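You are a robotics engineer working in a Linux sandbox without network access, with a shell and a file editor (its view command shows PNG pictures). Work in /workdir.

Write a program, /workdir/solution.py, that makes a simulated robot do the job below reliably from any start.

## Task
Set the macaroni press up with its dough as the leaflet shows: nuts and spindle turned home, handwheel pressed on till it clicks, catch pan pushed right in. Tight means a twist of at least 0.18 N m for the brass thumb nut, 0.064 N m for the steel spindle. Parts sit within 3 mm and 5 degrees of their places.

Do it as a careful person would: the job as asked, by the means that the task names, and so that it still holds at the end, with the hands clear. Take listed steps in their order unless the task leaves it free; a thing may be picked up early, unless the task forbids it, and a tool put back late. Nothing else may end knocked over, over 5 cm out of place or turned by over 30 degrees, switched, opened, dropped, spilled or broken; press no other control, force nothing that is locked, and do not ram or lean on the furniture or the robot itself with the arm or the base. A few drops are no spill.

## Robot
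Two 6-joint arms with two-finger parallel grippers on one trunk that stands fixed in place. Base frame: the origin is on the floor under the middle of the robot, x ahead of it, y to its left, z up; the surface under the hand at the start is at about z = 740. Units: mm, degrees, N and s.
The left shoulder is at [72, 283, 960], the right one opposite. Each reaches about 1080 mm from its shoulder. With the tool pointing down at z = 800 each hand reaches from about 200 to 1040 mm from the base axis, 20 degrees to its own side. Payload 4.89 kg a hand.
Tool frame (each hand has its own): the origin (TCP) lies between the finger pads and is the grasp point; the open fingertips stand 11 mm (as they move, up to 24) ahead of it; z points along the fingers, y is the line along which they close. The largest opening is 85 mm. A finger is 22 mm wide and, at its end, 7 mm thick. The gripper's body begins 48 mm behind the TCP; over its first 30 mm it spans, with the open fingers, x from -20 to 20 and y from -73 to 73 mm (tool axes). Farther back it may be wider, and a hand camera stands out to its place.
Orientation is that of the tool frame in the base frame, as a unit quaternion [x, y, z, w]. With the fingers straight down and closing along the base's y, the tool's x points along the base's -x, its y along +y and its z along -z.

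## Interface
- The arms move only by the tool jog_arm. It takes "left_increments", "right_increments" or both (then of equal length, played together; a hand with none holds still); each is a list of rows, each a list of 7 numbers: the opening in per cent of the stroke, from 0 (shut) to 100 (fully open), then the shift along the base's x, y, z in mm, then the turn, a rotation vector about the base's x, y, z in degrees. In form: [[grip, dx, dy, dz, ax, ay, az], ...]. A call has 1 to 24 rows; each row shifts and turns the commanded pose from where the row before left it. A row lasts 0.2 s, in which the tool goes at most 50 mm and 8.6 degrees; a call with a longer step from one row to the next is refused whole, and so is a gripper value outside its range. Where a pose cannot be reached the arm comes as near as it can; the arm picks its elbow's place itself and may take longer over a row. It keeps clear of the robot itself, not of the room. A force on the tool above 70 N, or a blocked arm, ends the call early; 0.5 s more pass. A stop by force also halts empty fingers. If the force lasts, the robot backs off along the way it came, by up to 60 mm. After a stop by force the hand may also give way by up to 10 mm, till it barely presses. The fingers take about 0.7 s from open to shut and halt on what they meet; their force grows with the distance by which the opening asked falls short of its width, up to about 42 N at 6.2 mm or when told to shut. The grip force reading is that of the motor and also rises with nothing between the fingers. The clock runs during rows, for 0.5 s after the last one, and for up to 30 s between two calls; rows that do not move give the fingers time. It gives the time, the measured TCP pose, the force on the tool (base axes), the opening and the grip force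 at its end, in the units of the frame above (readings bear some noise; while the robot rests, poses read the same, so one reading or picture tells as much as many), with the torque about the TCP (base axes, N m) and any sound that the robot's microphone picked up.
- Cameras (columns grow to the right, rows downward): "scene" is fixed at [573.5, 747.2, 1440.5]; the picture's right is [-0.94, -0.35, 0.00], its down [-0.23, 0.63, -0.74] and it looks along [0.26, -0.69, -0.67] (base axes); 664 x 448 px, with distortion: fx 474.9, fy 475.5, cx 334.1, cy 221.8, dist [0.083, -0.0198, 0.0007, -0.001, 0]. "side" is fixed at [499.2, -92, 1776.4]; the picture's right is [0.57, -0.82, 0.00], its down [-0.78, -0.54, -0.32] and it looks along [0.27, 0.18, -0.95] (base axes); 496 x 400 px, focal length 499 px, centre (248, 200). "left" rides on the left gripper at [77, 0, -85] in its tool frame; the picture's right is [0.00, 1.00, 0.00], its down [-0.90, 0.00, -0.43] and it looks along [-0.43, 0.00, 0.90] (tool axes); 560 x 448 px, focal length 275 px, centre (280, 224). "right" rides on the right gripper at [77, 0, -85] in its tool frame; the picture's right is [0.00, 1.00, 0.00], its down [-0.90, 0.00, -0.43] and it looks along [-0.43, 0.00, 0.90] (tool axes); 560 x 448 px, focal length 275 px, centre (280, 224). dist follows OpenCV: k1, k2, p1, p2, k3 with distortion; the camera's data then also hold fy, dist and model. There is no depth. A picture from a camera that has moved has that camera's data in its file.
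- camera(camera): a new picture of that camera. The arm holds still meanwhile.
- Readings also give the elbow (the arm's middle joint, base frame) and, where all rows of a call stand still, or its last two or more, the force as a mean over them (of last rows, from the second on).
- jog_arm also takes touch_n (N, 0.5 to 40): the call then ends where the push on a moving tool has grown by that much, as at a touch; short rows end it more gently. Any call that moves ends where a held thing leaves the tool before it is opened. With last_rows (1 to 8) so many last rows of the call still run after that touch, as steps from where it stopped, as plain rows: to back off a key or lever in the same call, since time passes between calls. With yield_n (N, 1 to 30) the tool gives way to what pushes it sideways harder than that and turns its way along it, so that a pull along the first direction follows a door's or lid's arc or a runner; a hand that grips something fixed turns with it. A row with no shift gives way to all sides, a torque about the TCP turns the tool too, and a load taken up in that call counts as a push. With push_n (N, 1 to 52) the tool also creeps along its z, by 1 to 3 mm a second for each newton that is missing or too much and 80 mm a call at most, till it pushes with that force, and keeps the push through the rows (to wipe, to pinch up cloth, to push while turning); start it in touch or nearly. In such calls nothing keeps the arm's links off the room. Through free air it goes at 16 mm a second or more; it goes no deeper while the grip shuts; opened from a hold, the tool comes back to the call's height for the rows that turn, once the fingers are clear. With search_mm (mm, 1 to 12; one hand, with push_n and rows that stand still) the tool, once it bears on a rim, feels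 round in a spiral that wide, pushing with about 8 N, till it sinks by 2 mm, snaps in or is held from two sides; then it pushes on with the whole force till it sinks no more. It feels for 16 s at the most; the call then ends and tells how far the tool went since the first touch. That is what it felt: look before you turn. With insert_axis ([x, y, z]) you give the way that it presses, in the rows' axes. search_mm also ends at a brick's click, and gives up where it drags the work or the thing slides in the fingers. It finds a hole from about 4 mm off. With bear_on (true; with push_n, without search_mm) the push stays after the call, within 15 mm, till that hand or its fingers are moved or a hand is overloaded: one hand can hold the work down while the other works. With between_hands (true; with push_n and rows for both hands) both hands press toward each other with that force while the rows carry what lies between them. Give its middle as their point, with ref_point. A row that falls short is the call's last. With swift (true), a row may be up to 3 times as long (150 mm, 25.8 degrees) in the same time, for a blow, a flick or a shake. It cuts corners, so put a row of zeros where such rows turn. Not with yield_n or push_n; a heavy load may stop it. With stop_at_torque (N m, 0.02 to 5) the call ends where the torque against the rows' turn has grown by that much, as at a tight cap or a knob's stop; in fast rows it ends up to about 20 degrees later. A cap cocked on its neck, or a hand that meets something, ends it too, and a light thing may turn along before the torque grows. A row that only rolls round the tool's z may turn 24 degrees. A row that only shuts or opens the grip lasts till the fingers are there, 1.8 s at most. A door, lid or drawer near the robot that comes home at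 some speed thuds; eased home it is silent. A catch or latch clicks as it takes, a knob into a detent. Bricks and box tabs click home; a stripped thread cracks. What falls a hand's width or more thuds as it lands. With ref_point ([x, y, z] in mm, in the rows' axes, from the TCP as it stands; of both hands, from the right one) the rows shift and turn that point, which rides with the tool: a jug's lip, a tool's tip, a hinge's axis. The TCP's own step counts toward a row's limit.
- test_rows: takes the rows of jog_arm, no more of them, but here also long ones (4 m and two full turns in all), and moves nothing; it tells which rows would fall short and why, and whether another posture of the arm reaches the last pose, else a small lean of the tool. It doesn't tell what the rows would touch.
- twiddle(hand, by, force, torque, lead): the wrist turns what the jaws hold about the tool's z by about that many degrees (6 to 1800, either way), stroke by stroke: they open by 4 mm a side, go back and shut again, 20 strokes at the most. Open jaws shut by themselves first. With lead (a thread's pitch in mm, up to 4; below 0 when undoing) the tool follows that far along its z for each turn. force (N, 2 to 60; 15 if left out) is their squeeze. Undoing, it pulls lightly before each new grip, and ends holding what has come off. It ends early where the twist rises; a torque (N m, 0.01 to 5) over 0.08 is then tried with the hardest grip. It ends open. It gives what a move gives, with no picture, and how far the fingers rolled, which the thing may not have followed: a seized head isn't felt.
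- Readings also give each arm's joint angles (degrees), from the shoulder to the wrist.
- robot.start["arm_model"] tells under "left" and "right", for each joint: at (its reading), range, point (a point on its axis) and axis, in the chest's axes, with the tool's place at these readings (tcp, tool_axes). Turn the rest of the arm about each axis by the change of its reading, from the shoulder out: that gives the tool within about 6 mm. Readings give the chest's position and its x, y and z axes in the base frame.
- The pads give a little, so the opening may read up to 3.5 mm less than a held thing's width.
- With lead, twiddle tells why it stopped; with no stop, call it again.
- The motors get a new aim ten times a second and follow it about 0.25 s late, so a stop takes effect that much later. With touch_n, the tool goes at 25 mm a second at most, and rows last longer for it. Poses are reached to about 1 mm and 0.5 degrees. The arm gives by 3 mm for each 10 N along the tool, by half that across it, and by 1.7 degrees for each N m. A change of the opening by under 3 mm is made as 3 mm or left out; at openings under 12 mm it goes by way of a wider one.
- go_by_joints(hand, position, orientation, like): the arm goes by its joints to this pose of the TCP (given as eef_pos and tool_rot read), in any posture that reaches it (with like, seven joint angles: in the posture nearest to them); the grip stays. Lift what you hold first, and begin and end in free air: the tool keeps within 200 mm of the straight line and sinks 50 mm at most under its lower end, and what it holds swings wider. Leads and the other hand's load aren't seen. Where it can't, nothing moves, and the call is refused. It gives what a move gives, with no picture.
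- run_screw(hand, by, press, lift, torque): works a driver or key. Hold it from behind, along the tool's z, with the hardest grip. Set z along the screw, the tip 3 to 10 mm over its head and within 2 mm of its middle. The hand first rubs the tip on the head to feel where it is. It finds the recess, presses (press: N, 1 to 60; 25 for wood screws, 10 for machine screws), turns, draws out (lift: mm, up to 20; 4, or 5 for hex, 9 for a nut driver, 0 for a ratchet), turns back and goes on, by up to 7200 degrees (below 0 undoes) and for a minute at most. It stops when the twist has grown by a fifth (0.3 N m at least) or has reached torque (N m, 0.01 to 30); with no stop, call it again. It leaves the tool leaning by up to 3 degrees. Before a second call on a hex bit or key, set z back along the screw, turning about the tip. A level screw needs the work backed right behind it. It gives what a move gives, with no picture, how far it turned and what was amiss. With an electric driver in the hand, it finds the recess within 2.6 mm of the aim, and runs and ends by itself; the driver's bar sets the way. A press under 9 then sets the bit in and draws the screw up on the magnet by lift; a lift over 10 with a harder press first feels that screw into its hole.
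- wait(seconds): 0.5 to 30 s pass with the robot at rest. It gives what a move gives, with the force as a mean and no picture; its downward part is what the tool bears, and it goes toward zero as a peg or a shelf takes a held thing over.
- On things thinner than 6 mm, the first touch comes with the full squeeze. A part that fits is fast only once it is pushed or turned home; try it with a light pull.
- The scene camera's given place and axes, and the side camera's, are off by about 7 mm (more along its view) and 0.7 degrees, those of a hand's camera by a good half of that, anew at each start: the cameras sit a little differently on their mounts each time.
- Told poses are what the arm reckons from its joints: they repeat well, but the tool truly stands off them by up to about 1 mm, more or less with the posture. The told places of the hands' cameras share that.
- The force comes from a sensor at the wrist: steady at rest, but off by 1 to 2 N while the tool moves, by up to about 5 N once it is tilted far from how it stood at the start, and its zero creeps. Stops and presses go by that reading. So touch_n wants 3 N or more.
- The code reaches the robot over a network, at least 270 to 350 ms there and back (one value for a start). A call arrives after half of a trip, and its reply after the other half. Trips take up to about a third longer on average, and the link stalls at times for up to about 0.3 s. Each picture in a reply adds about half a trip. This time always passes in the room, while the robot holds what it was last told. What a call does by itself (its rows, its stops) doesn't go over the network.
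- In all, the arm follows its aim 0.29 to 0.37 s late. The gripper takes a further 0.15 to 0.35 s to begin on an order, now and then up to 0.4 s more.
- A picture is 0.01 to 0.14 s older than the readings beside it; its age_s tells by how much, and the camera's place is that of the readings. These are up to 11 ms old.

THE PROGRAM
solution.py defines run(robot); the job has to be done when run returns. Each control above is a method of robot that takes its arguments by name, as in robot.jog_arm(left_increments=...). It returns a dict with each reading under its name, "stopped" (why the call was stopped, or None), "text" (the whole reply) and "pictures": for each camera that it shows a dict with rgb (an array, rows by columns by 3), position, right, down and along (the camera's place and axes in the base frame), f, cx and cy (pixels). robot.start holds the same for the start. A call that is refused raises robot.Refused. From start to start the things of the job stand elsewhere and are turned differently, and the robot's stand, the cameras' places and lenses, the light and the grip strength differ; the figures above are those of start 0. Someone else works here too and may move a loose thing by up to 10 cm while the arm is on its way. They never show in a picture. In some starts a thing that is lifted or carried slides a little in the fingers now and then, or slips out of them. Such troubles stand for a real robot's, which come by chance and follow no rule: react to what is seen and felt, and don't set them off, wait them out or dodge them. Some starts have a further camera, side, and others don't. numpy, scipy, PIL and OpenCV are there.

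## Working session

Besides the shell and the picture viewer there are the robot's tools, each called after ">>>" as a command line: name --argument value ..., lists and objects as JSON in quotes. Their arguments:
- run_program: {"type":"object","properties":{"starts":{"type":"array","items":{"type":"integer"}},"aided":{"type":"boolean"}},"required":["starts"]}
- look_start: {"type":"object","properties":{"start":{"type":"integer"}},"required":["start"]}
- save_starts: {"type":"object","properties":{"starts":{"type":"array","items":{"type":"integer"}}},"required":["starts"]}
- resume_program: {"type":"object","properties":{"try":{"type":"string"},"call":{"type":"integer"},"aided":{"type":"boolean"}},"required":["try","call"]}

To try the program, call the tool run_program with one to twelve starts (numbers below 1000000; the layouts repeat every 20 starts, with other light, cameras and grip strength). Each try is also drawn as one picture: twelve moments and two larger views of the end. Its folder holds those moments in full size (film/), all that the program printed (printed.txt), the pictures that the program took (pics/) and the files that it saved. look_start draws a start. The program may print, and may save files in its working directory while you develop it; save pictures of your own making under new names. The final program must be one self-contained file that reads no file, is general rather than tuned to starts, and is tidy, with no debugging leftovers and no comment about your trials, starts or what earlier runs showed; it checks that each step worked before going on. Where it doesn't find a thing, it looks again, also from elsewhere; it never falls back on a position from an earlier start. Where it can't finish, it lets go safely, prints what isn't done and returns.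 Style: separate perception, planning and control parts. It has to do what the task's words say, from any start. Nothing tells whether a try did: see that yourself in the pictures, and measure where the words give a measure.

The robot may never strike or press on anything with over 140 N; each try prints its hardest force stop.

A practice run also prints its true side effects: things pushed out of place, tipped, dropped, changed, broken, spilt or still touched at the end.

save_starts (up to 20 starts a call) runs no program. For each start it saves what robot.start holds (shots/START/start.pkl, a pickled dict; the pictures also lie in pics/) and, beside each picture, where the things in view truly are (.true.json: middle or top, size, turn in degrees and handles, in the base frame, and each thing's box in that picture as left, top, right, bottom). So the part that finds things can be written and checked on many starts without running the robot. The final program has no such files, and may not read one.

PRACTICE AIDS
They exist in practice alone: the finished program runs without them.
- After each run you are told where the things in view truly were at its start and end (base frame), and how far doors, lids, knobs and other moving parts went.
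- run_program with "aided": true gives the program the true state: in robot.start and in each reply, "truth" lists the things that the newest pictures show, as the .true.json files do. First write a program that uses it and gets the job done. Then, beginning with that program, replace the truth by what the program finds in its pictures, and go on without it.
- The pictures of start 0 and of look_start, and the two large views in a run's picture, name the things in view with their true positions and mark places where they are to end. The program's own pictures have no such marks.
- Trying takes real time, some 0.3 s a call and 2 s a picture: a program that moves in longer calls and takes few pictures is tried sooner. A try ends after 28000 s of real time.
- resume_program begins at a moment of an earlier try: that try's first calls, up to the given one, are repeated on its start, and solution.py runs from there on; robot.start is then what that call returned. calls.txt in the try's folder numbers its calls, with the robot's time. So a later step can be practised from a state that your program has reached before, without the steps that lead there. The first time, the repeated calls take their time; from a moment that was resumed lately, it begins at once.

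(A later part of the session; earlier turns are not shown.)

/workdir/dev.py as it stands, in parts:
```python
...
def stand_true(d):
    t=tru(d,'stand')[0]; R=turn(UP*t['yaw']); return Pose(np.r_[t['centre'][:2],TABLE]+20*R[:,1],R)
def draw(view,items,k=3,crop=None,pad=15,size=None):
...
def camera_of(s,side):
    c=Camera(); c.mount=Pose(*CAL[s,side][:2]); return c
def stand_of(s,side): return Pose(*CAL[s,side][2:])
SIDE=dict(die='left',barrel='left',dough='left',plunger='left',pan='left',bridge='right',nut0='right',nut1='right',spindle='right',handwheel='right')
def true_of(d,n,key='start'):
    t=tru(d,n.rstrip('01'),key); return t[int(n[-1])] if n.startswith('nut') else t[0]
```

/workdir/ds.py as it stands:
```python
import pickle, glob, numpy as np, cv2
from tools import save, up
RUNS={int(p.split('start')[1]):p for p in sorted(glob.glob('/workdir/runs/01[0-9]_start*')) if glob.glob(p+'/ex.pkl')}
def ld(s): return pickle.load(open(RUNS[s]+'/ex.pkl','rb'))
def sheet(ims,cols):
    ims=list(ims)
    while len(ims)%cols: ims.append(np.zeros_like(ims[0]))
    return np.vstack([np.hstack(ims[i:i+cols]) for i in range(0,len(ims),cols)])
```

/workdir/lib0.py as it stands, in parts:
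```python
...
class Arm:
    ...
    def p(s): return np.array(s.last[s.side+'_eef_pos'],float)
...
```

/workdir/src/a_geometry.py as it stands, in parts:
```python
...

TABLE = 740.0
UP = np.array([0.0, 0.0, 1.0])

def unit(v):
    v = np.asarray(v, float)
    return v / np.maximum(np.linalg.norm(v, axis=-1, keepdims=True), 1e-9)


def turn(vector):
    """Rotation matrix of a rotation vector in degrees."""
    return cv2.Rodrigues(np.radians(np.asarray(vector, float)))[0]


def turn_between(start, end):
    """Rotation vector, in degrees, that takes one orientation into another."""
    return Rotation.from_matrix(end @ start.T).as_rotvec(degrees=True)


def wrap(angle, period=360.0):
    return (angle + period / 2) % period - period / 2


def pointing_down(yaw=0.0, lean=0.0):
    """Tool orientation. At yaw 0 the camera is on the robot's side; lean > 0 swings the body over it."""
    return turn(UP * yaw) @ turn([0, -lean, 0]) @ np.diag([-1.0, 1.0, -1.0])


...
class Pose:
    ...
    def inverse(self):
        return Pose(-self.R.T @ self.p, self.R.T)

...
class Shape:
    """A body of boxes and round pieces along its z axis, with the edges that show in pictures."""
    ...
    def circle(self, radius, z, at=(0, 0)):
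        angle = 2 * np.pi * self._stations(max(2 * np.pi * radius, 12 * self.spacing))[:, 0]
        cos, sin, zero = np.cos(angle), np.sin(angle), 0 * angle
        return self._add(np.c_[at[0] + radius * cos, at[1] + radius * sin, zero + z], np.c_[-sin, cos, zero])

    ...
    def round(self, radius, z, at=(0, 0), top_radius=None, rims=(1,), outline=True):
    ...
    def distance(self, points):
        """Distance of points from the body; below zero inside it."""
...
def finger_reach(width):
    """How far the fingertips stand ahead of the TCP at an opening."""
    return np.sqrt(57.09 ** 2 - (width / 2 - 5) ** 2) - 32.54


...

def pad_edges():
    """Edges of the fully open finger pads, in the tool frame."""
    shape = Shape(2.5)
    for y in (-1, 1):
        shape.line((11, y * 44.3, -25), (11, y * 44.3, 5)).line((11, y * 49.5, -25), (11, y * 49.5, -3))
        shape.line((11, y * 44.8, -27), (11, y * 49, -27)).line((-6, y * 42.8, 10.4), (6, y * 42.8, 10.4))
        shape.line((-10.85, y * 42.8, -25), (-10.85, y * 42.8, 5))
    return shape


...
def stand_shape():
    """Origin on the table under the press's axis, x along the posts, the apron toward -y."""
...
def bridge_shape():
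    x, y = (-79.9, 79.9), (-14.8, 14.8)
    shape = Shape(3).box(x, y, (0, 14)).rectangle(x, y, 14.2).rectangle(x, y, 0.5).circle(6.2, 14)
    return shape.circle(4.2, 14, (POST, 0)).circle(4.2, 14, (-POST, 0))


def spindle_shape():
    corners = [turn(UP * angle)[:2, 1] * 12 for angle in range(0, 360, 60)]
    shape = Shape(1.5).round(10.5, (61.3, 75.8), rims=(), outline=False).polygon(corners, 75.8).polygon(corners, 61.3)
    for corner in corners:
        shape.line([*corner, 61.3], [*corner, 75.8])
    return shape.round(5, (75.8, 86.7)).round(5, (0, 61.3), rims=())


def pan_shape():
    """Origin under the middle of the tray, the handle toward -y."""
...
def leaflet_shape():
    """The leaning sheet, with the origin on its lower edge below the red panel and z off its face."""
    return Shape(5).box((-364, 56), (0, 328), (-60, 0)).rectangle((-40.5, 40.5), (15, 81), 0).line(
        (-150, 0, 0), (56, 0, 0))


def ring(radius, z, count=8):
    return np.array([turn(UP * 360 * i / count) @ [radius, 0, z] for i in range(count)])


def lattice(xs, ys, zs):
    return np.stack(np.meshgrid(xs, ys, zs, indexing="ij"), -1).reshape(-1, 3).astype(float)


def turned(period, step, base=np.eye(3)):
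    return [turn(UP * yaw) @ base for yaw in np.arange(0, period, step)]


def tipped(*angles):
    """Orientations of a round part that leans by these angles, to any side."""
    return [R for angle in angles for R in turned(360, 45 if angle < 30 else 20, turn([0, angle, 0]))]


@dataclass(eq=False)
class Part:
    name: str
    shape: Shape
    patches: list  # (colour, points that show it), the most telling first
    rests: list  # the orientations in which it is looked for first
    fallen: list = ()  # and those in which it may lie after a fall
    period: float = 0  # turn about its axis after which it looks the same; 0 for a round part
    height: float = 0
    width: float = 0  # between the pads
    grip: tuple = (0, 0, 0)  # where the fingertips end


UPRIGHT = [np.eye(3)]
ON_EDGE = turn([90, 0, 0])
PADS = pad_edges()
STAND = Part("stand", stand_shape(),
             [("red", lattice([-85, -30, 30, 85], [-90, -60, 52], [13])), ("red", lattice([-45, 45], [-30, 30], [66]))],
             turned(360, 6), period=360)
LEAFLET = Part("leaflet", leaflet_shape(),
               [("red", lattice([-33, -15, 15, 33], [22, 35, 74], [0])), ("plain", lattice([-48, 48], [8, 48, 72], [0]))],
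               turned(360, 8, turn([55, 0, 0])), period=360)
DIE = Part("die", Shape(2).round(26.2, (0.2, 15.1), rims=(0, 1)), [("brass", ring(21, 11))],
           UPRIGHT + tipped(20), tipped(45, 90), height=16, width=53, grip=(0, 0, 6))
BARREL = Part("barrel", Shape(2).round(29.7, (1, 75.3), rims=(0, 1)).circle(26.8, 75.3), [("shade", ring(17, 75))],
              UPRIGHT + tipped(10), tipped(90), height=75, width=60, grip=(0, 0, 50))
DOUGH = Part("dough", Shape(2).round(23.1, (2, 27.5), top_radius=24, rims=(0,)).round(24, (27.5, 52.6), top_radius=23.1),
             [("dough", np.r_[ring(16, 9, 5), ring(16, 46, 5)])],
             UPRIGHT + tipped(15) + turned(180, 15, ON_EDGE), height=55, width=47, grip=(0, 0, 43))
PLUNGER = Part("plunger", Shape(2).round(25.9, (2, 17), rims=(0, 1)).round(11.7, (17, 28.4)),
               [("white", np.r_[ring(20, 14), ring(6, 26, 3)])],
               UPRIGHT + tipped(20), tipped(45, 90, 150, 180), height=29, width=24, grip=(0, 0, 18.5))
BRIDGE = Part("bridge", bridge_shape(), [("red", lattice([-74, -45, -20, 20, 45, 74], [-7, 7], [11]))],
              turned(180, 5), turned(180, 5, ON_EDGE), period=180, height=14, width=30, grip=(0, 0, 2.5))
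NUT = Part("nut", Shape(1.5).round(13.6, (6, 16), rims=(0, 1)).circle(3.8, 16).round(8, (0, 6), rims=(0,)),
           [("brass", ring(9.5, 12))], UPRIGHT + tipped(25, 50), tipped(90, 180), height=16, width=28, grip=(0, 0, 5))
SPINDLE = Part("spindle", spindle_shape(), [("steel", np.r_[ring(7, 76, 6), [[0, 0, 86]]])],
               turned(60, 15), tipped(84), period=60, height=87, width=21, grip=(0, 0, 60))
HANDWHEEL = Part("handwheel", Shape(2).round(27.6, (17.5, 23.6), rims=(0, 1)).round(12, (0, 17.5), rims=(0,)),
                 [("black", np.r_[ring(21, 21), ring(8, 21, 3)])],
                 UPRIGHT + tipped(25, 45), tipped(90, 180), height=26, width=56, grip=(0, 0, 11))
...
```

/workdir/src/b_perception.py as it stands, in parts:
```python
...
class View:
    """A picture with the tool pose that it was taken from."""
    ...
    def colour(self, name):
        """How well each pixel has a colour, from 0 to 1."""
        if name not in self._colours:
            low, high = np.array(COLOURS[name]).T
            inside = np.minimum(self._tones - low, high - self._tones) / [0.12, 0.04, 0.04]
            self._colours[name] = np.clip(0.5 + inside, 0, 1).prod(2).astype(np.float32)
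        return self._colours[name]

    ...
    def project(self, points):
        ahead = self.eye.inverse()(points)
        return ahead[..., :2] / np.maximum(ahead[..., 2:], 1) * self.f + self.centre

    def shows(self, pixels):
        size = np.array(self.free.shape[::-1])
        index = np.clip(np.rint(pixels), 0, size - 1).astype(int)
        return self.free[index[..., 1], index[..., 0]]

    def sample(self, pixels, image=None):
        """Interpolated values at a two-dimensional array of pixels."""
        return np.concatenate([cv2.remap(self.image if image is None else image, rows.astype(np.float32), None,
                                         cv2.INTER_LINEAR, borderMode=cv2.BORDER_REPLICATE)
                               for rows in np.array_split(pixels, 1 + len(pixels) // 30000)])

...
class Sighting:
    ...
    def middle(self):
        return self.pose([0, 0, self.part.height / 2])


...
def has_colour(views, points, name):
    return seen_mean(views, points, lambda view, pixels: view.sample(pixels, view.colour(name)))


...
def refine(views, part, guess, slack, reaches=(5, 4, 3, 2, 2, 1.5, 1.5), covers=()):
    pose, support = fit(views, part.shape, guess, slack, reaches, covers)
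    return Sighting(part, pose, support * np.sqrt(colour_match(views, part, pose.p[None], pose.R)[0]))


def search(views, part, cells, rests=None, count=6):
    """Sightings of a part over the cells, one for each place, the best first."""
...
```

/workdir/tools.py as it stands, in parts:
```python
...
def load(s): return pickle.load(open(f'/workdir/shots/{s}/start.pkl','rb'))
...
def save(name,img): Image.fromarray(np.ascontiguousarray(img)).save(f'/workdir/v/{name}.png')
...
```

```bash
cd /workdir && python - <<'EOF'
a=open('src/a_geometry.py').read()
i=a.index('@dataclass(eq=False)\nclass Part')
a=a[:i]+'''@dataclass(eq=False)
class Part:
    name: str
    shape: Shape
    patches: list  # (colour, points that show it), the most telling first
    rests: list  # the orientations in which it is looked for first
    fallen: list = ()  # and those in which it may lie after a fall
    height: float = 0
    width: float = 0  # between the pads
    grip: tuple = (0, 0, 0)  # where the fingertips end
    spins: range = range(0, 360, 15)  # the yaws of the tool that fit it
    waist: tuple = None  # where a part that may stand on either end is taken when it lies


UPRIGHT = [np.eye(3)]
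ON_EDGE = turn([90, 0, 0])
PADS = pad_edges()
HOLDER = Shape().round(17, (0, 30))
STAND = Part("stand", stand_shape(),
             [("red", lattice([-85, -30, 30, 85], [-90, -60, 52], [13])), ("red", lattice([-45, 45], [-30, 30], [66]))],
             turned(360, 6))
LEAFLET = Part("leaflet", leaflet_shape(),
               [("red", lattice([-33, -15, 15, 33], [22, 35, 74], [0])), ("plain", lattice([-48, 48], [8, 48, 72], [0]))],
               turned(360, 8, turn([55, 0, 0])))
DIE = Part("die", Shape(2).round(26.2, (0.2, 15.1), rims=(0, 1)), [("brass", ring(21, 11))],
           UPRIGHT + tipped(20), tipped(45, 90), height=16, width=53, grip=(0, 0, 6))
BARREL = Part("barrel", Shape(2).round(29.7, (1, 75.3), rims=(0, 1)).circle(26.8, 75.3), [("shade", ring(17, 75))],
              UPRIGHT + tipped(10), tipped(90), height=75, width=60, grip=(0, 0, 50), waist=(0, 0, 32))
DOUGH = Part("dough", Shape(2).round(23.1, (2, 27.5), top_radius=24, rims=(0,)).round(24, (27.5, 52.6), top_radius=23.1),
             [("dough", np.r_[ring(16, 9, 5), ring(16, 46, 5)])], UPRIGHT + tipped(15) + turned(180, 15, ON_EDGE),
             height=55, width=47, grip=(0, 0, 42), waist=(0, 0, 23))
PLUNGER = Part("plunger", Shape(2).round(25.9, (2, 17), rims=(0, 1)).round(11.7, (17, 28.4)),
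               [("white", np.r_[ring(20, 14), ring(6, 26, 3)])],
               UPRIGHT + tipped(20), tipped(45, 90, 150, 180), height=29, width=24, grip=(0, 0, 18.5))
BRIDGE = Part("bridge", bridge_shape(), [("red", lattice([-74, -45, -20, 20, 45, 74], [-7, 7], [11]))],
              turned(180, 5), turned(180, 5, ON_EDGE), height=14, width=30, grip=(0, 0, 2.5), spins=range(0, 360, 180))
NUT = Part("nut", Shape(1.5).round(13.6, (6, 16), rims=(0, 1)).circle(3.8, 16).round(8, (0, 6), rims=(0,)),
           [("brass", ring(9.5, 12))], UPRIGHT + tipped(25, 50), tipped(90, 180), height=16, width=28, grip=(0, 0, 4))
SPINDLE = Part("spindle", spindle_shape(), [("steel", np.r_[ring(7, 76, 6), [[0, 0, 86]]])],
               turned(60, 15), tipped(84), height=87, width=21, grip=(0, 0, 59), spins=range(30, 360, 60))
HANDWHEEL = Part("handwheel", Shape(2).round(27.6, (17.5, 23.6), rims=(0, 1)).round(12, (0, 17.5), rims=(0,)),
                 [("black", np.r_[ring(21, 21), ring(8, 21, 3)])],
                 UPRIGHT + tipped(25, 45), tipped(90, 180), height=26, width=56, grip=(0, 0, 11))
PAN = Part("pan", pan_shape(),
           [("black", lattice([-3, 3], [-44, -53, -62], [15])), ("steel", lattice([-18, 0, 18], [-18, 0, 18], [8]))],
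           turned(360, 8), height=20, width=16, grip=(0, -54, 5), spins=range(90, 360, 180))
'''
a=a.replace('''def pad_edges():''','''def hand_spheres(width):
    """Rows of x, y, z and radius, in the tool frame, of balls that cover the hand."""
    tip, y, knuckle = finger_reach(width), width / 2, 0.13 * width + 48
    finger = [(x, y + 4, tip - back, 4.2) for x in (-7, 0, 7) for back in (4, 12)]
    for x in (-1, 1):
        finger += [(5 * x, y + 6, tip - 22, 6), (4 * x, y + 7.5, tip - 33, 8), (2 * x, y + 9, tip - 47, 13),
                   (6 * x, (y + 7 + knuckle) / 2, -58, 14), (6 * x, knuckle, -72, 14), (6 * x, knuckle, -88, 14)]
    finger += [(0, 20, -68, 20), (0, 18, -100, 36)]
    body = [(0, 0, -115, 40), (0, 0, -140, 42), (0, 0, -170, 48), (80, 0, -100, 22), (55, 0, -112, 18), (-43, 0, -102, 20)]
    return np.vstack([finger, np.multiply(finger, [1, -1, 1, 1]), body])


def pad_edges():''')
a=a.replace("TABLE = 740.0\n","TABLE, BOARD = 740.0, 749.0\n")
open('src/a_geometry.py','w').write(a)
EOF
cat > src/c_planning.py <<'EOF'


# ======================================================================================
# Planning
# ======================================================================================

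HIGHEST = 1055.0  # of the TCP, so that the wrist stays under the shelf
STANDOFF = 50.0  # from here a hand has its last look at a part
CLEAR = 0.03  # the risk of a pose that is well away from everything
STILL = np.zeros((1, 3))


class Chain:
    """An arm's joints, as the robot describes them."""

    def __init__(self, start, side):
        model = start["arm_model"][side]
        chest = Pose(start["chest position"], np.transpose(start["chest axes"]))
        self.home, self.limits, points, axes = (np.delete(model[key], 2, 0) for key in ("at", "range", "point", "axis"))
        self.points, self.axes = chest(points), unit(axes @ chest.R.T)
        self.tool = chest @ Pose(model["tcp"], np.transpose(model["tool_axes"]))
        self.sense = np.sign(self.axes[5] @ self.tool.axis)

    def _forward(self, angles):
        moved, points, axes = Pose(np.zeros(3)), [], []
        for angle, point, axis in zip(angles - self.home[:5], self.points, self.axes):
            points.append(moved(point))
            axes.append(moved.R @ axis)
            R = turn(axis * angle)
            moved = moved @ Pose(point - R @ point, R)
        return moved @ self.tool, np.array(points), np.array(axes)

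    def posture(self, pose):
        """The wrist's roll about the tool's z and balls that cover the forearm; None if out of reach."""
        angles = self.home[:5]
        for _ in range(15):
            tool, points, axes = self._forward(angles)
            error = np.r_[pose.p - tool.p, 300 * (pose.axis - tool.axis)]
            if np.abs(error).max() < 1:
                break
            step = np.linalg.lstsq(np.c_[np.cross(axes, tool.p - points), 300 * np.cross(axes, tool.axis)].T, error)[0]
            angles = angles + np.degrees(step) / max(1, np.abs(step).max() / 0.5)
        else:
            return None
        roll = wrap(self.sense * self.home[5] + turn_between(tool.R, pose.R) @ tool.axis)
        if abs(roll) > 168 or np.any(angles < self.limits[:5, 0] + 12) or np.any(angles > self.limits[:5, 1] - 12):
            return None
        joints = [points[2], points[3], points[4], tool([0, 0, -242]), tool([0, 0, -190])]
        centres = np.vstack([np.linspace(a, b, 1 + int(np.linalg.norm(b - a) / 40)) for a, b in zip(joints, joints[1:])])
        return roll, np.c_[centres, np.full(len(centres), 52)]


class Scene:
    """What is known of the things on the table."""

    def __init__(self):
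        self.stand = self.leaflet = None
        self.loose = []  # sightings
        self.seated = []  # (part, pose in the stand's frame)
        self.holder = None
        self.views = []  # from high up, for what the models leave out

    def press(self):
        return [(STAND.shape, self.stand)] + [(part.shape, self.stand @ seat) for part, seat in self.seated]

    def fixtures(self):
        known = [(LEAFLET.shape, self.leaflet), (HOLDER, self.holder)]
        return (self.press() if self.stand else []) + [(shape, pose) for shape, pose in known if pose]

    def solids(self, but=None):
        return self.fixtures() + [(seen.part.shape, seen.pose) for seen in self.loose if seen is not but]

    def cells(self, xs, ys):
        """Places on the table and on the boards where a loose part may be."""
        cells = lattice(xs, ys, [TABLE, BOARD])
        for shape, pose in self.press()[:1] + [(LEAFLET.shape, self.leaflet)] * bool(self.leaflet):
            cells = cells[shape.distance(pose.inverse()(cells + UP * 5)) > 5]
        return cells

    def ground(self, points):
        """Height of the table, or of a board if one is there or may be."""
        around = (points * [1, 1, 0] + UP * BOARD)[:, None] + ring(5, 0, 4)
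        bare = has_colour(self.views, around, "table") > 4 * has_colour(self.views, around, "wood") + 0.2
        return np.where(bare, TABLE, BOARD)

    def doubt(self, points):
        """Share of the points that pictures show, but never against bare table or board."""
        shown = free = np.zeros(len(points), bool)
        for view in self.views:
            pixels = view.project(points[:, None])
            bare = view.sample(pixels, view.colour("table") + view.colour("wood")) > 0.4
            shown, free = shown | view.shows(pixels)[:, 0], free | (view.shows(pixels) & bare)[:, 0]
        return np.sum(shown & ~free) / max(len(points), 1)

    def risk(self, chain, pose, hand, shifts=STILL, but=None):
        """How near an arm comes to things as its tool is shifted from a pose: 0 far off, 1 or more touching."""
        posture = chain.posture(pose)
        if posture is None:
            return np.inf
        balls = np.vstack([np.c_[pose(hand[:, :3]), hand[:, 3]], posture[1]])
        centres, radii = (balls[:, :3] + shifts[:, None]).reshape(-1, 3), np.tile(balls[:, 3], len(shifts))
        risk = sum(np.exp(-(shape.distance(at.inverse()(centres)) - radii).min() / 5) for shape, at in self.solids(but))
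        bottoms = centres[:, 2] - radii
        low, bulky = bottoms < BOARD + 20, (bottoms < TABLE + 140) & (radii > 15)
        if low.any():
            risk += np.exp(-((bottoms[low] - self.ground(centres[low])) / (1 + radii[low] / 8)).min())
        if bulky.any():
            risk += 0.3 * self.doubt(centres[bulky] - UP * radii[bulky, None])
        return risk


def way_out(pose):
    """Shifts of a hand that backs off along its fingers and then rises."""
    back = -pose.axis * np.array([[0], [12], [28], [STANDOFF]])
    return np.vstack([back, back[-1] + UP * np.array([[35], [80], [140]])])


WAY_UP = UP * np.array([[0], [15], [35], [70], [120]])


def both_widths(part, spare):
    return np.vstack([hand_spheres(part.width), hand_spheres(part.width + spare)])


def lean_of(pose):
    return np.degrees(np.arccos(np.clip(-pose.axis[2], -1, 1)))


def awkwardness(chain, pose):
    """A small cost for a leaning tool and for a wrist that is rolled far round."""
    posture = chain.posture(pose)
    return np.inf if posture is None else 0.25 * (lean_of(pose) / 45) ** 3 + 0.06 * (posture[0] / 120) ** 2


def grasps(part, point, leans):
    """Tool poses in a part's frame, each with a cost for falling short of the full depth."""
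    for spin in part.spins:
        for lean in leans:
            R = pointing_down(spin, lean)
            for short in (0, 3):
                yield Pose(point - R[:, 2] * (finger_reach(part.width) + short), R), 0.1 * short


def cheapest(options, dear):
    """The (cost, thing) with the least cost in all, where dear(thing) adds to the cost that each comes with."""
    best, least = None, np.inf
    for cost, thing in sorted(options, key=lambda option: option[0]):
        if cost >= least:
            break
        cost += dear(thing)
        if cost < least:
            best, least = thing, cost
    return least, best


@dataclass
class Grasp:
    part: Part
    at: Pose  # the part
    hold: Pose  # the tool in the part's frame
    spare: float  # by how much the fingers are opened beyond the part's width

    @property
    def tool(self):
        return self.at @ self.hold


def plan_grasp(scene, chain, seen, leans=(0,), more=lambda hold: 0):
    """The grasp with the least risk, and its cost; more(hold) is what a hold costs later on."""
    part, options = seen.part, []
    ends = [seen.pose] + [seen.pose @ Pose(UP * part.height, turn([180, 0, 0]))] * bool(part.waist)
    for at in ends:
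        for hold, cost in grasps(part, part.waist if part.waist and any(leans) else part.grip, leans):
            if lean_of(at @ hold) < 60:
                cost += 0.25 * (lean_of(at @ hold) / 45) ** 3
                options += [(cost + extra, Grasp(part, at, hold, spare)) for spare, extra in ((20, 0), (10, 0.15))]

    def dear(grasp):
        tool = grasp.tool
        return scene.risk(chain, tool, both_widths(part, grasp.spare), np.vstack([way_out(tool), WAY_UP]), seen) \
            + rolled(chain, tool) + more(grasp.hold)

    return cheapest(options, dear)


def rolled(chain, pose):
    posture = chain.posture(pose)
    return np.inf if posture is None else 0.06 * (posture[0] / 120) ** 2
EOF
cat > t20.py <<'EOF'
from dev import *
import time,sys,lay
PO=pickle.load(open('poses.pkl','rb'))
P=dict(die=DIE,barrel=BARREL,dough=DOUGH,plunger=PLUNGER,bridge=BRIDGE,nut0=NUT,nut1=NUT,spindle=SPINDLE,handwheel=HANDWHEEL,pan=PAN)
SEAT=dict(die=66,barrel=70,dough=82,plunger=137,bridge=168,nut0=182,nut1=182,spindle=166.5,handwheel=242)
def scene_of(s):
    d=ld(s); sc=Scene(); sc.stand=stand_of(s,'left')
    sc.views=[View(d[f'{side}:survey{i}'],camera_of(s,side),85) for side in ('left','right') for i in range(3)]
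    sc.leaflet=search(sc.views[:3],LEAFLET,sc.cells(np.arange(700,1100,5),np.arange(-300,400,5))[::2])[0].pose
    S={n:Sighting(P[n],Pose(*PO[s,n][:2]),1) for n in P}; sc.loose=list(S.values()); sc.holder=Pose(S['spindle'].pose.p)
    return d,sc,S,{side:Chain(d['start'],side) for side in ('left','right')}
def seat(sc,S,n):
    sc.loose.remove(S[n]) if False else None
    sc.loose=[x for x in sc.loose if x is not S[n]]
    sc.seated.append((P[n],Pose([dict(nut0=64,nut1=-64).get(n,0),0,SEAT[n]])))
if __name__=='__main__':
  for s in RUNS:
    d,sc,S,C=scene_of(s); line=f'{s%20:2d} '
    for n in list(P)[:-1]:
        t=time.time(); ch=C[SIDE[n]]
        c,g=plan_grasp(sc,ch,S[n]); txt=f'{c:.2f}' +(f'/{lean_of(g.tool):.0f}/s{g.spare}' if g else '')
        if c>0.6:
            c,g=plan_grasp(sc,ch,S[n],leans=(-45,-30,-15,15,30,45)); txt+=f' [{c:.2f}/{lean_of(g.tool):.0f}/{lean_of(g.hold):.0f}]'
        line+=f'{n[:4]} {txt} ({time.time()-t:.0f}s)| '; seat(sc,S,n)
    print(line)
EOF
python t20.py
```

```text
 0 die 0.02/2/s20 (0s)| barr 0.01/0/s20 (0s)| doug 0.00/1/s20 (0s)| plun 0.02/19/s20 (0s)| brid 0.26/2/s20 (0s)| nut0 0.11/1/s20 (0s)| nut1 0.06/1/s20 (0s)| spin 0.00/1/s20 (0s)| hand inf [0.00/10/15] (0s)| 
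 1 die 0.07/1/s20 (0s)| barr 0.00/0/s20 (0s)| doug 0.00/1/s20 (0s)| plun 0.00/0/s20 (0s)| brid 0.79/3/s10 [0.91/15/15] (0s)| nut0 36843.57/51/s10 [0.82/6/45] (3s)| nut1 0.13/4/s20 (0s)| spin 0.00/0/s20 (0s)| hand 0.01/2/s20 (0s)| 
 3 die 0.25/19/s20 (0s)| barr 0.00/0/s20 (0s)| doug 0.00/1/s20 (0s)| plun 0.00/0/s20 (0s)| brid 0.39/2/s20 (0s)| nut0 0.10/1/s20 (0s)| nut1 0.24/2/s20 (0s)| spin 0.00/1/s20 (0s)| hand 0.01/1/s20 (0s)| 
 4 die 0.04/2/s20 (0s)| barr 0.00/0/s20 (0s)| doug inf [0.37/50/45] (0s)| plun 0.00/0/s20 (0s)| brid 0.25/7/s20 (0s)| nut0 0.10/4/s20 (0s)| nut1 0.13/2/s20 (0s)| spin 0.00/1/s20 (0s)| hand 0.00/2/s20 (0s)| 
 5 die 0.23/23/s20 (1s)| barr 0.00/0/s20 (0s)| doug inf [0.35/44/45] (0s)| plun 0.00/0/s20 (0s)| brid 0.23/3/s20 (0s)| nut0 0.06/2/s20 (0s)| nut1 0.05/5/s20 (0s)| spin 0.00/1/s20 (0s)| hand 0.00/3/s20 (0s)| 
 6 die 0.03/2/s20 (0s)| barr 0.03/16/s20 (0s)| doug inf [0.25/42/45] (0s)| plun 0.00/0/s20 (0s)| brid 0.34/1/s20 (0s)| nut0 0.10/1/s20 (0s)| nut1 0.07/3/s20 (0s)| spin 0.00/0/s20 (0s)| hand 0.02/4/s20 (0s)| 
 7 die 0.38/24/s20 (1s)| barr 0.00/0/s20 (0s)| doug 0.01/13/s20 (0s)| plun 0.00/0/s20 (0s)| brid 0.30/0/s20 (0s)| nut0 0.06/2/s20 (0s)| nut1 0.07/4/s20 (0s)| spin 0.00/1/s20 (0s)| hand 0.00/3/s20 (0s)| 
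 8 die 0.06/4/s20 (0s)| barr 0.00/0/s20 (0s)| doug 0.00/1/s20 (0s)| plun 0.00/1/s20 (0s)| brid 0.27/1/s20 (0s)| nut0 0.07/1/s20 (0s)| nut1 0.27/1/s10 (0s)| spin 0.00/0/s20 (0s)| hand 0.02/4/s20 (0s)| 
 9 die 0.06/3/s20 (0s)| barr 0.01/14/s20 (0s)| doug inf [0.39/47/45] (0s)| plun 0.00/1/s20 (0s)| brid 0.26/2/s20 (0s)| nut0 0.13/1/s20 (0s)| nut1 0.09/4/s20 (0s)| spin 0.00/1/s20 (0s)| hand inf [0.00/8/30] (0s)| 
10 die 0.02/1/s20 (0s)| barr 0.00/0/s20 (0s)| doug inf [0.20/42/45] (0s)| plun 0.00/0/s20 (0s)| brid 0.22/7/s20 (0s)| nut0 0.09/4/s20 (0s)| nut1 0.07/4/s20 (0s)| spin 0.00/1/s20 (0s)| hand 0.00/3/s20 (0s)| 
11 die 0.04/2/s20 (0s)| barr 0.00/0/s20 (0s)| doug inf [0.32/48/45] (0s)| plun 0.01/1/s20 (0s)| brid 0.19/0/s20 (0s)| nut0 0.09/3/s20 (0s)| nut1 0.39/15/s20 (0s)| spin 0.00/1/s20 (0s)| hand 0.00/2/s20 (0s)| 
```

```bash
cd /workdir && cat > t21.py <<'EOF'
from t20 import *
ims=[]
for s,n in ((1,'nut0'),(1,'bridge'),(0,'handwheel'),(29,'handwheel'),(28,'nut1'),(31,'nut1')):
    d=ld(s); v=View(d[f'right:{n}_a'],camera_of(s,'right'),85); ims.append(v.rgb[:330,60:500])
save(sheet(ims,3),'a')
EOF
python t21.py
```

```text
Traceback (most recent call last):
KeyError: ((1, 1), '<U1')

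The above exception was the direct cause of the following exception:

Traceback (most recent call last):
  File "/workdir/t21.py", line 5, in <module>
    save(sheet(ims,3),'a')
    ~~~~^^^^^^^^^^^^^^^^^^
  File "/workdir/tools.py", line 5, in save
    def save(name,img): Image.fromarray(np.ascontiguousarray(img)).save(f'/workdir/v/{name}.png')
                        ~~~~~~~~~~~~~~~^^^^^^^^^^^^^^^^^^^^^^^^^^^
TypeError: Cannot handle this data type: (1, 1), <U1
```

View /workdir/v/a.png

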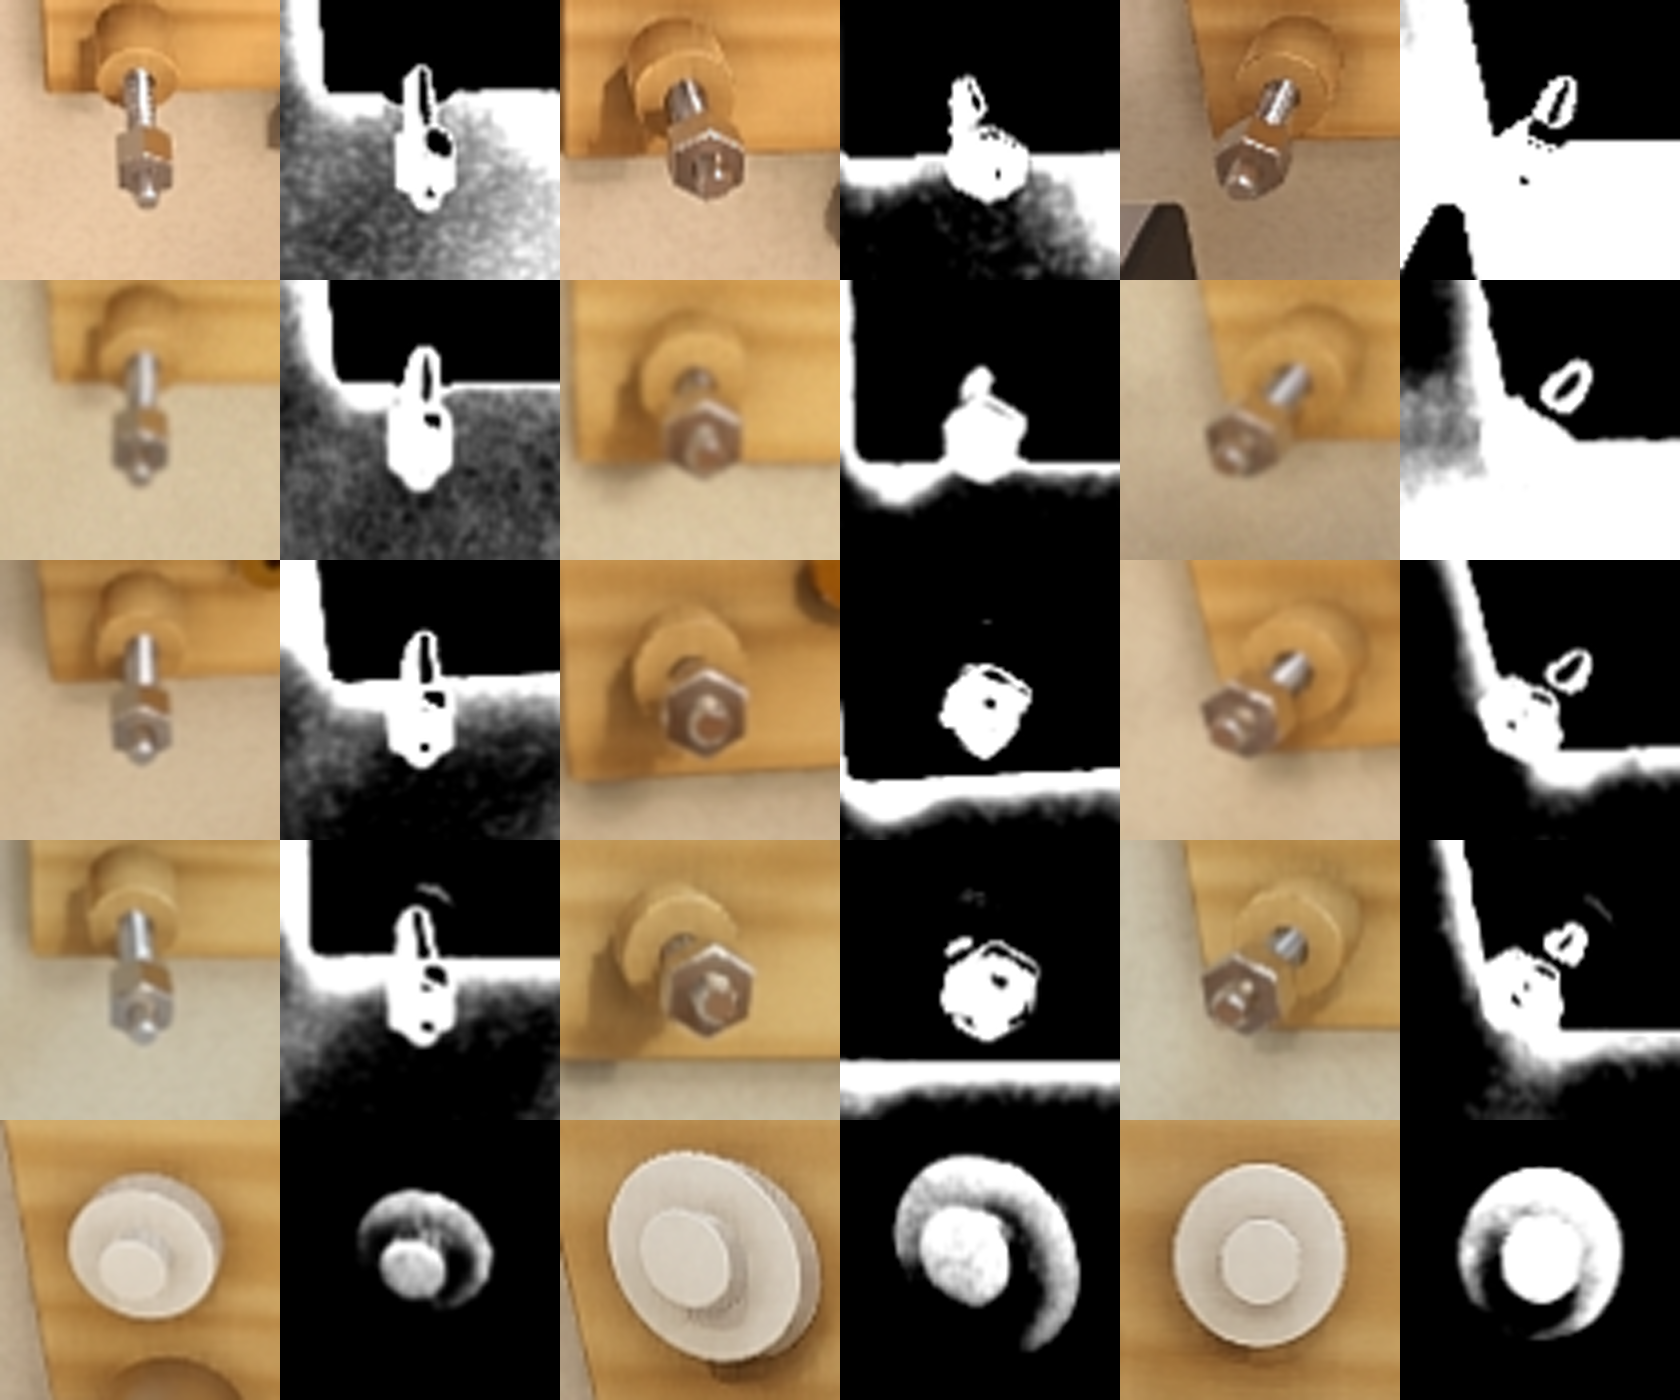

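```bash
cd /workdir && sed -i "s/save(sheet(ims,3),'a')/save('a',sheet(ims,3))/" t21.py && python t21.py
```

```text
(no output)
```

View /workdir/v/a.png

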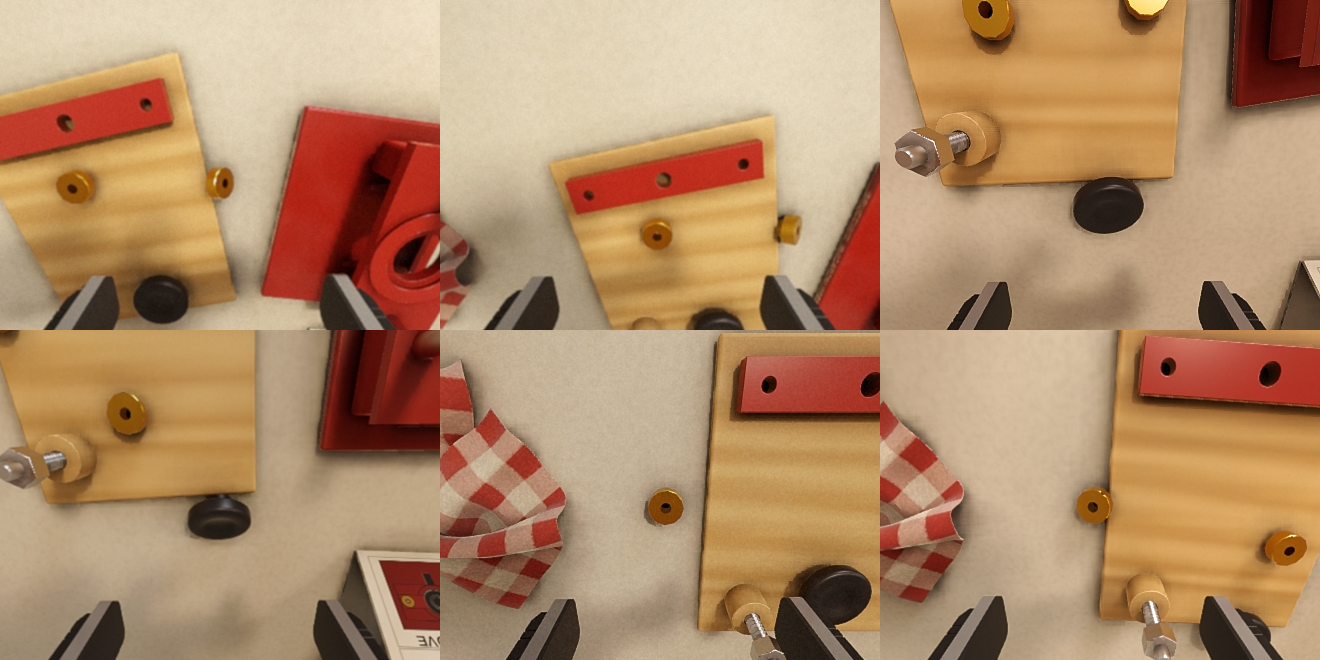

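```bash
cd /workdir && python - <<'EOF'
a=open('src/a_geometry.py').read()
i=a.index('@dataclass(eq=False)\nclass Part')
a=a[:i]+'''@dataclass(frozen=True)
class Grip:
    """A place where a part can be taken."""
    middle: tuple  # of the faces that the pads bear on
    width: float
    depth: float  # by which the fingertips pass the middle
    spins: range = range(0, 360, 15)  # the yaws of the tool that fit it


@dataclass(eq=False)
class Part:
    name: str
    shape: Shape
    patches: list  # (colour, points that show it), the most telling first
    rests: list  # the orientations in which it is looked for first
    fallen: list = ()  # and those in which it may lie after a fall
    height: float = 0
    grip: Grip = None  # for putting it in
    waist: Grip = None  # for standing it upright first, if that is another
    reversible: bool = False


UPRIGHT = [np.eye(3)]
PADS = pad_edges()
HOLDER = Shape().round(17, (0, 30))
STAND = Part("stand", stand_shape(),
             [("red", lattice([-85, -30, 30, 85], [-90, -60, 52], [13])), ("red", lattice([-45, 45], [-30, 30], [66]))],
             turned(360, 6))
LEAFLET = Part("leaflet", leaflet_shape(),
               [("red", lattice([-33, -15, 15, 33], [22, 35, 74], [0])), ("plain", lattice([-48, 48], [8, 48, 72], [0]))],
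               turned(360, 8, turn([55, 0, 0])))
DIE = Part("die", Shape(2).round(26.2, (0.2, 15.1), rims=(0, 1)), [("brass", ring(21, 11))],
           UPRIGHT + tipped(20), tipped(45, 90), 16, Grip((0, 0, 8), 53, 2), Grip((0, 0, 8), 53, 7))
BARREL = Part("barrel", Shape(2).round(29.7, (1, 75.3), rims=(0, 1)).circle(26.8, 75.3), [("shade", ring(17, 75))],
              UPRIGHT + tipped(10), tipped(90), 75, Grip((0, 0, 60), 60, 10), Grip((0, 0, 37), 60, 10), reversible=True)
DOUGH = Part("dough", Shape(2).round(23.1, (2, 27.5), top_radius=24, rims=(0,)).round(24, (27.5, 52.6), top_radius=23.1),
             [("dough", np.r_[ring(16, 9, 5), ring(16, 46, 5)])], UPRIGHT + tipped(15) + turned(180, 15, turn([90, 0, 0])),
             [], 55, Grip((0, 0, 48), 47, 6), Grip((0, 0, 27.5), 48, 8), reversible=True)
PLUNGER = Part("plunger", Shape(2).round(25.9, (2, 17), rims=(0, 1)).round(11.7, (17, 28.4)),
               [("white", np.r_[ring(20, 14), ring(6, 26, 3)])],
               UPRIGHT + tipped(20), tipped(45, 90, 150), 29, Grip((0, 0, 23), 24, 4.5), Grip((0, 0, 9.5), 52, 7))
BRIDGE = Part("bridge", bridge_shape(), [("red", lattice([-74, -45, -20, 20, 45, 74], [-7, 7], [11]))],
              turned(180, 5), [], 14, Grip((0, 0, 7), 30, 4, range(0, 360, 180)))
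NUT = Part("nut", Shape(1.5).round(13.6, (6, 16), rims=(0, 1)).circle(3.8, 16).round(8, (0, 6), rims=(0,)),
           [("brass", ring(9.5, 12))], UPRIGHT + tipped(25, 50), tipped(90, 180), 16, Grip((0, 0, 11), 28, 7))
SPINDLE = Part("spindle", spindle_shape(), [("steel", np.r_[ring(7, 76, 6), [[0, 0, 86]]])],
               turned(60, 15), tipped(84), 87, Grip((0, 0, 68), 21, 9, range(30, 360, 60)))
HANDWHEEL = Part("handwheel", Shape(2).round(27.6, (17.5, 23.6), rims=(0, 1)).round(12, (0, 17.5), rims=(0,)),
                 [("black", np.r_[ring(21, 21), ring(8, 21, 3)])],
                 UPRIGHT + tipped(25, 45), tipped(90, 180), 26, Grip((0, 0, 20.5), 56, 9.5))
PAN = Part("pan", pan_shape(),
           [("black", lattice([-3, 3], [-44, -53, -62], [15])), ("steel", lattice([-18, 0, 18], [-18, 0, 18], [8]))],
           turned(360, 8), [], 20, Grip((0, -55, 13), 16, 6, range(90, 360, 180)))
'''
open('src/a_geometry.py','w').write(a)
EOF
cat > t22.py <<'EOF'
from dev import *
import time,sys
PO=pickle.load(open('poses.pkl','rb'))
P=dict(die=DIE,barrel=BARREL,dough=DOUGH,plunger=PLUNGER,bridge=BRIDGE,nut0=NUT,nut1=NUT,spindle=SPINDLE,handwheel=HANDWHEEL,pan=PAN)
rng=np.random.default_rng(0); out={}
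for n,part in P.items():
    line=f'{n:9s}'
    for s in RUNS:
        d=ld(s); side=SIDE[n]; V=[View(d[f'{side}:{n}_{k}'],camera_of(s,side),85) for k in 'ab']
        t=true_of(d,n); c=np.array(t['centre'])
        m=c+rng.uniform(-5,5,3)
        cells=lattice(np.arange(-50,51,2)+m[0],np.arange(-50,51,2)+m[1],[740,749])
        r=search(V,part,cells); r=[x for x in r if np.linalg.norm(x.middle[:2]-m[:2])<30][0]
        free=refine(V,part,r.pose,six(4,8),(3,2,2,1.5,1.5))
        R=turn(np.cross(free.pose.axis,UP)/max(1e-9,np.sin(np.radians(free.pose.tilt)))*free.pose.tilt)@free.pose.R
        u=refine(V,part,Pose(free.middle-UP*part.height/2,R),six(4,[0.02,0.02,8]),(3,2,2,1.5,1.5))
        out[s,n]=(free.pose.p,free.pose.R,u.pose.p,u.pose.R)
        line+=f" {t['tilt']:.0f}>{free.pose.tilt:.0f}:{free.score*100:.0f}/{u.score*100:.0f}"+(f"z{u.pose.p[2]-749:+.1f}" if t['tilt']<2 else '')
    print(line)
pickle.dump(out,open('poses2.pkl','wb'))
EOF
time python t22.py
```

```text
die       0>2:77/75z-0.1 0>7:81/81z+0.1 20>17:61/47 0>2:85/84z+0.2 18>18:54/44 0>1:79/78z+0.3 20>24:57/47 0>3:76/76z-0.2 0>14:62/65z-0.0 0>1:84/83z+0.7 0>3:80/78z+0.9
barrel    0>1:69/69z-0.5 0>0:74/73z+0.3 0>0:79/77z+0.0 0>0:73/73z+0.6 0>0:76/76z+0.3 16>17:77/21 0>0:70/70z+0.1 0>0:67/67z+0.1 14>14:66/26 0>0:77/76z+0.2 0>0:82/81z+1.3
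dough     0>1:77/75z-0.6 0>1:78/77z-0.2 0>1:80/79z-0.3 87>95:60/22 87>94:68/28 87>94:59/19 13>13:76/22 0>1:67/66z-0.2 87>94:57/20 87>93:62/21 87>93:56/19
plunger   18>19:90/57 0>0:94/94z-0.2 0>0:92/92z-0.2 0>1:91/91z-0.0 0>0:93/93z-0.5 0>0:93/93z+0.3 0>1:92/92z+0.1 0>0:84/84z+0.2 0>1:88/88z+0.2 0>0:93/93z-0.4 0>1:95/95z+0.2
bridge    0>2:87/85z+0.9 0>3:82/78z+0.2 0>1:80/79z-0.4 7>13:67/51 0>2:82/80z-0.0 0>3:83/81z+0.7 0>0:84/84z+0.4 0>0:88/87z+1.2 0>10:78/72z+0.2 6>7:73/60 0>0:84/83z-0.1
nut0      0>4:87/85z+1.0 52>55:65/49 0>13:74/70z+0.1 0>7:76/73z+1.0 0>5:76/75z+1.4 0>4:85/84z+0.3 0>3:79/78z+1.5 0>1:85/86z+1.5 0>4:78/77z-0.3 0>4:80/79z+0.4 0>3:78/77z+0.4
nut1      0>4:83/83z+1.8 0>4:74/72z+0.1 0>5:73/70z-1.0 0>6:79/75z-0.3 0>5:75/72z+1.0 0>5:81/79z+1.4 0>4:80/77z+0.6 0>3:86/86z-7.8 0>5:78/76z+0.8 0>4:82/81z+0.1 15>20:84/72
spindle   0>1:65/66z+1.0 0>1:57/56z+0.8 0>1:56/56z-0.9 0>1:58/56z+0.4 0>1:51/51z+1.6 0>2:67/66z+0.8 0>1:60/58z+0.6 0>0:67/66z+0.2 0>1:59/61z+0.2 0>0:65/65z+0.7 0>0:62/62z+0.4
handwheel 27>22:73/48 0>2:84/83z-0.2 0>1:86/85z-1.2 0>2:87/86z-0.6 0>2:88/86z-0.2 0>3:89/88z+0.4 0>2:90/89z+0.1 0>4:86/84z+0.8 43>38:67/35 0>1:88/88z+1.1 0>2:88/87z+0.2
pan       0>3:82/79z+0.2 0>3:84/82z-1.2 10>2:75/74 11>3:79/77 11>11:83/73 10>12:80/68 0>4:73/67z-4.6 0>5:70/66z-4.4 0>4:70/65z-3.2 9>10:84/74 0>2:82/82z+0.3
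real	0m31.145s
user	0m30.839s
sys	0m0.500s
```

```bash
cd /workdir && cat > t23.py <<'EOF'
from dev import *
PO=pickle.load(open('poses2.pkl','rb')); ims=[]
for s in (23,24,27,28):
    d=ld(s)
    for k in 'ab':
        v=View(d[f'left:pan_{k}'],camera_of(s,'left'),85)
        ims.append(draw(v,[(PAN.shape,Pose(*PO[s,'pan'][:2]))],2,size=350))
save('a',sheet(ims,4))
EOF
python t23.py
```

```text
(no output)
```

View /workdir/v/a.png

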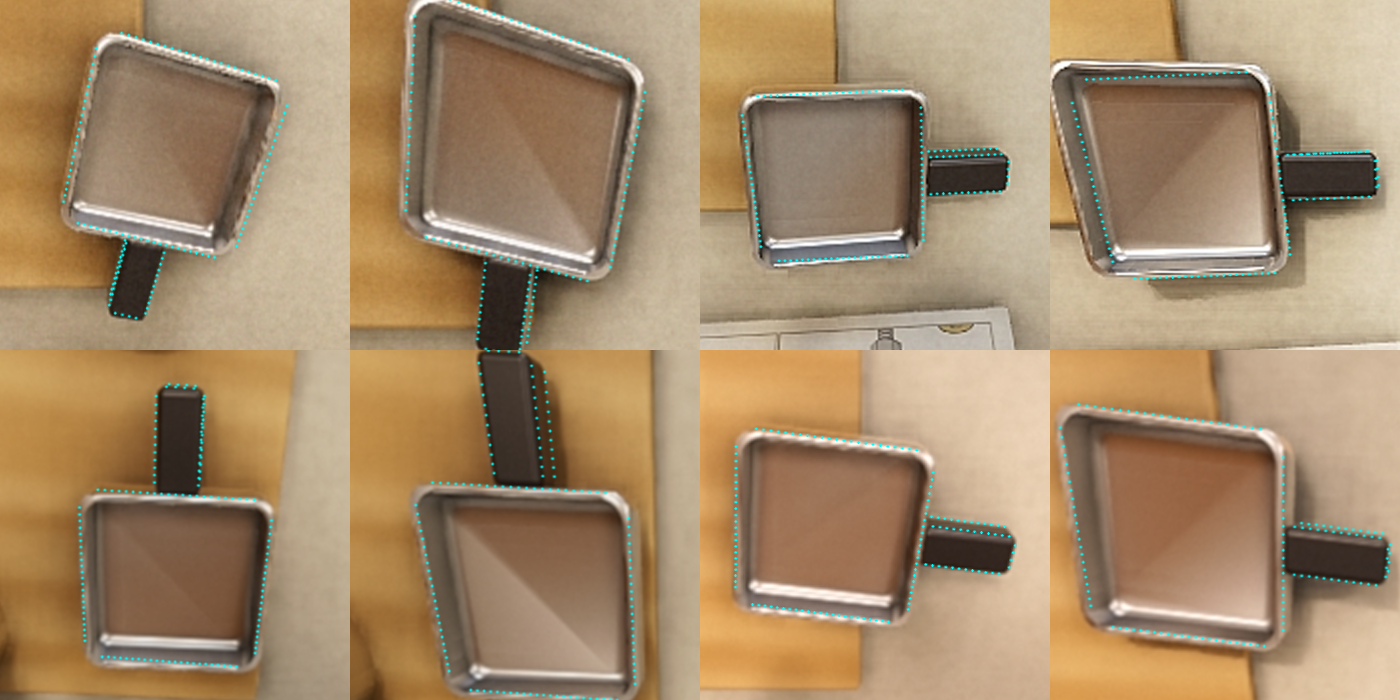

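```bash
cd /workdir && cat > t24.py <<'EOF'
from dev import *
H=np.arange(26,38.1,0.25); Z=np.arange(-1,23.1,0.5); acc={k:np.zeros((len(Z),len(H))) for k in ('in','out')}; cnt=dict.fromkeys(acc,0)
for s in RUNS:
    d=ld(s); t=true_of(d,'pan')
    if t['tilt']>1: continue
    V=[View(d[f'left:pan_{k}'],camera_of(s,'left'),85) for k in 'ab']
    R=turn(UP*t['yaw']); g=Pose(np.r_[t['centre'][:2],749]+17.5*R[:,1]+(stand_of(s,'left').p-stand_true(d).p)*[1,1,0],R)
    po,sup=fit(V,PAN.shape,g,six([2,2,0.01],[0.01,0.01,2]),(2,1.5,1.5)); print(s,po.p-g.p,sup)
    for v in V:
        for a in range(0,360,90):
            S=po@Pose([0,0,0],turn(UP*a)); e=S.inverse()(v.eye.p); k='out' if e[1]>34 else 'in'
            pts=lattice(np.arange(-24,25,3),H,Z); px=v.project(S(pts)); al=unit(v.project(S(pts+[1,0,0]))-px); n=np.c_[-al[:,1],al[:,0]]
            g_=np.linalg.norm(v.sample((px+.5*n)[:,None])-v.sample((px-.5*n)[:,None]),axis=2).reshape(-1,len(H),len(Z))
            acc[k]+=np.sqrt(g_).mean(0).T; cnt[k]+=1
ims=[]
for k in acc:
    a=acc[k]/cnt[k]; a=(a-a.min())/(a.max()-a.min()); im=cv2.applyColorMap((a[::-1]*255).astype(np.uint8),cv2.COLORMAP_INFERNO)[...,::-1]
    im=cv2.resize(im,None,fx=12,fy=10,interpolation=cv2.INTER_NEAREST).copy()
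    for h in range(26,38,2): cv2.putText(im,str(h),(int((h-26)*48),485),0,.5,(0,255,255))
    for z in range(0,23,4): cv2.putText(im,str(z),(0,int((23-z)*20+8)),0,.5,(0,255,255))
    ims.append(im)
save('a',sheet(ims,2)); print(cnt)
EOF
python t24.py
```

```text
0 [ 0.22  0.61 -0.  ] 0.7245623202997482
1 [-0.29  0.38  0.  ] 0.8475799725961126
27 [ 0.72 -0.11 -0.  ] 0.7145480767114024
28 [ 0.68 -0.57  0.  ] 0.760055502029152
29 [ 0.46 -0.4  -0.  ] 0.6960042317692133
31 [0.88 0.17 0.  ] 0.8272246102453363
{'in': 34, 'out': 14}
```

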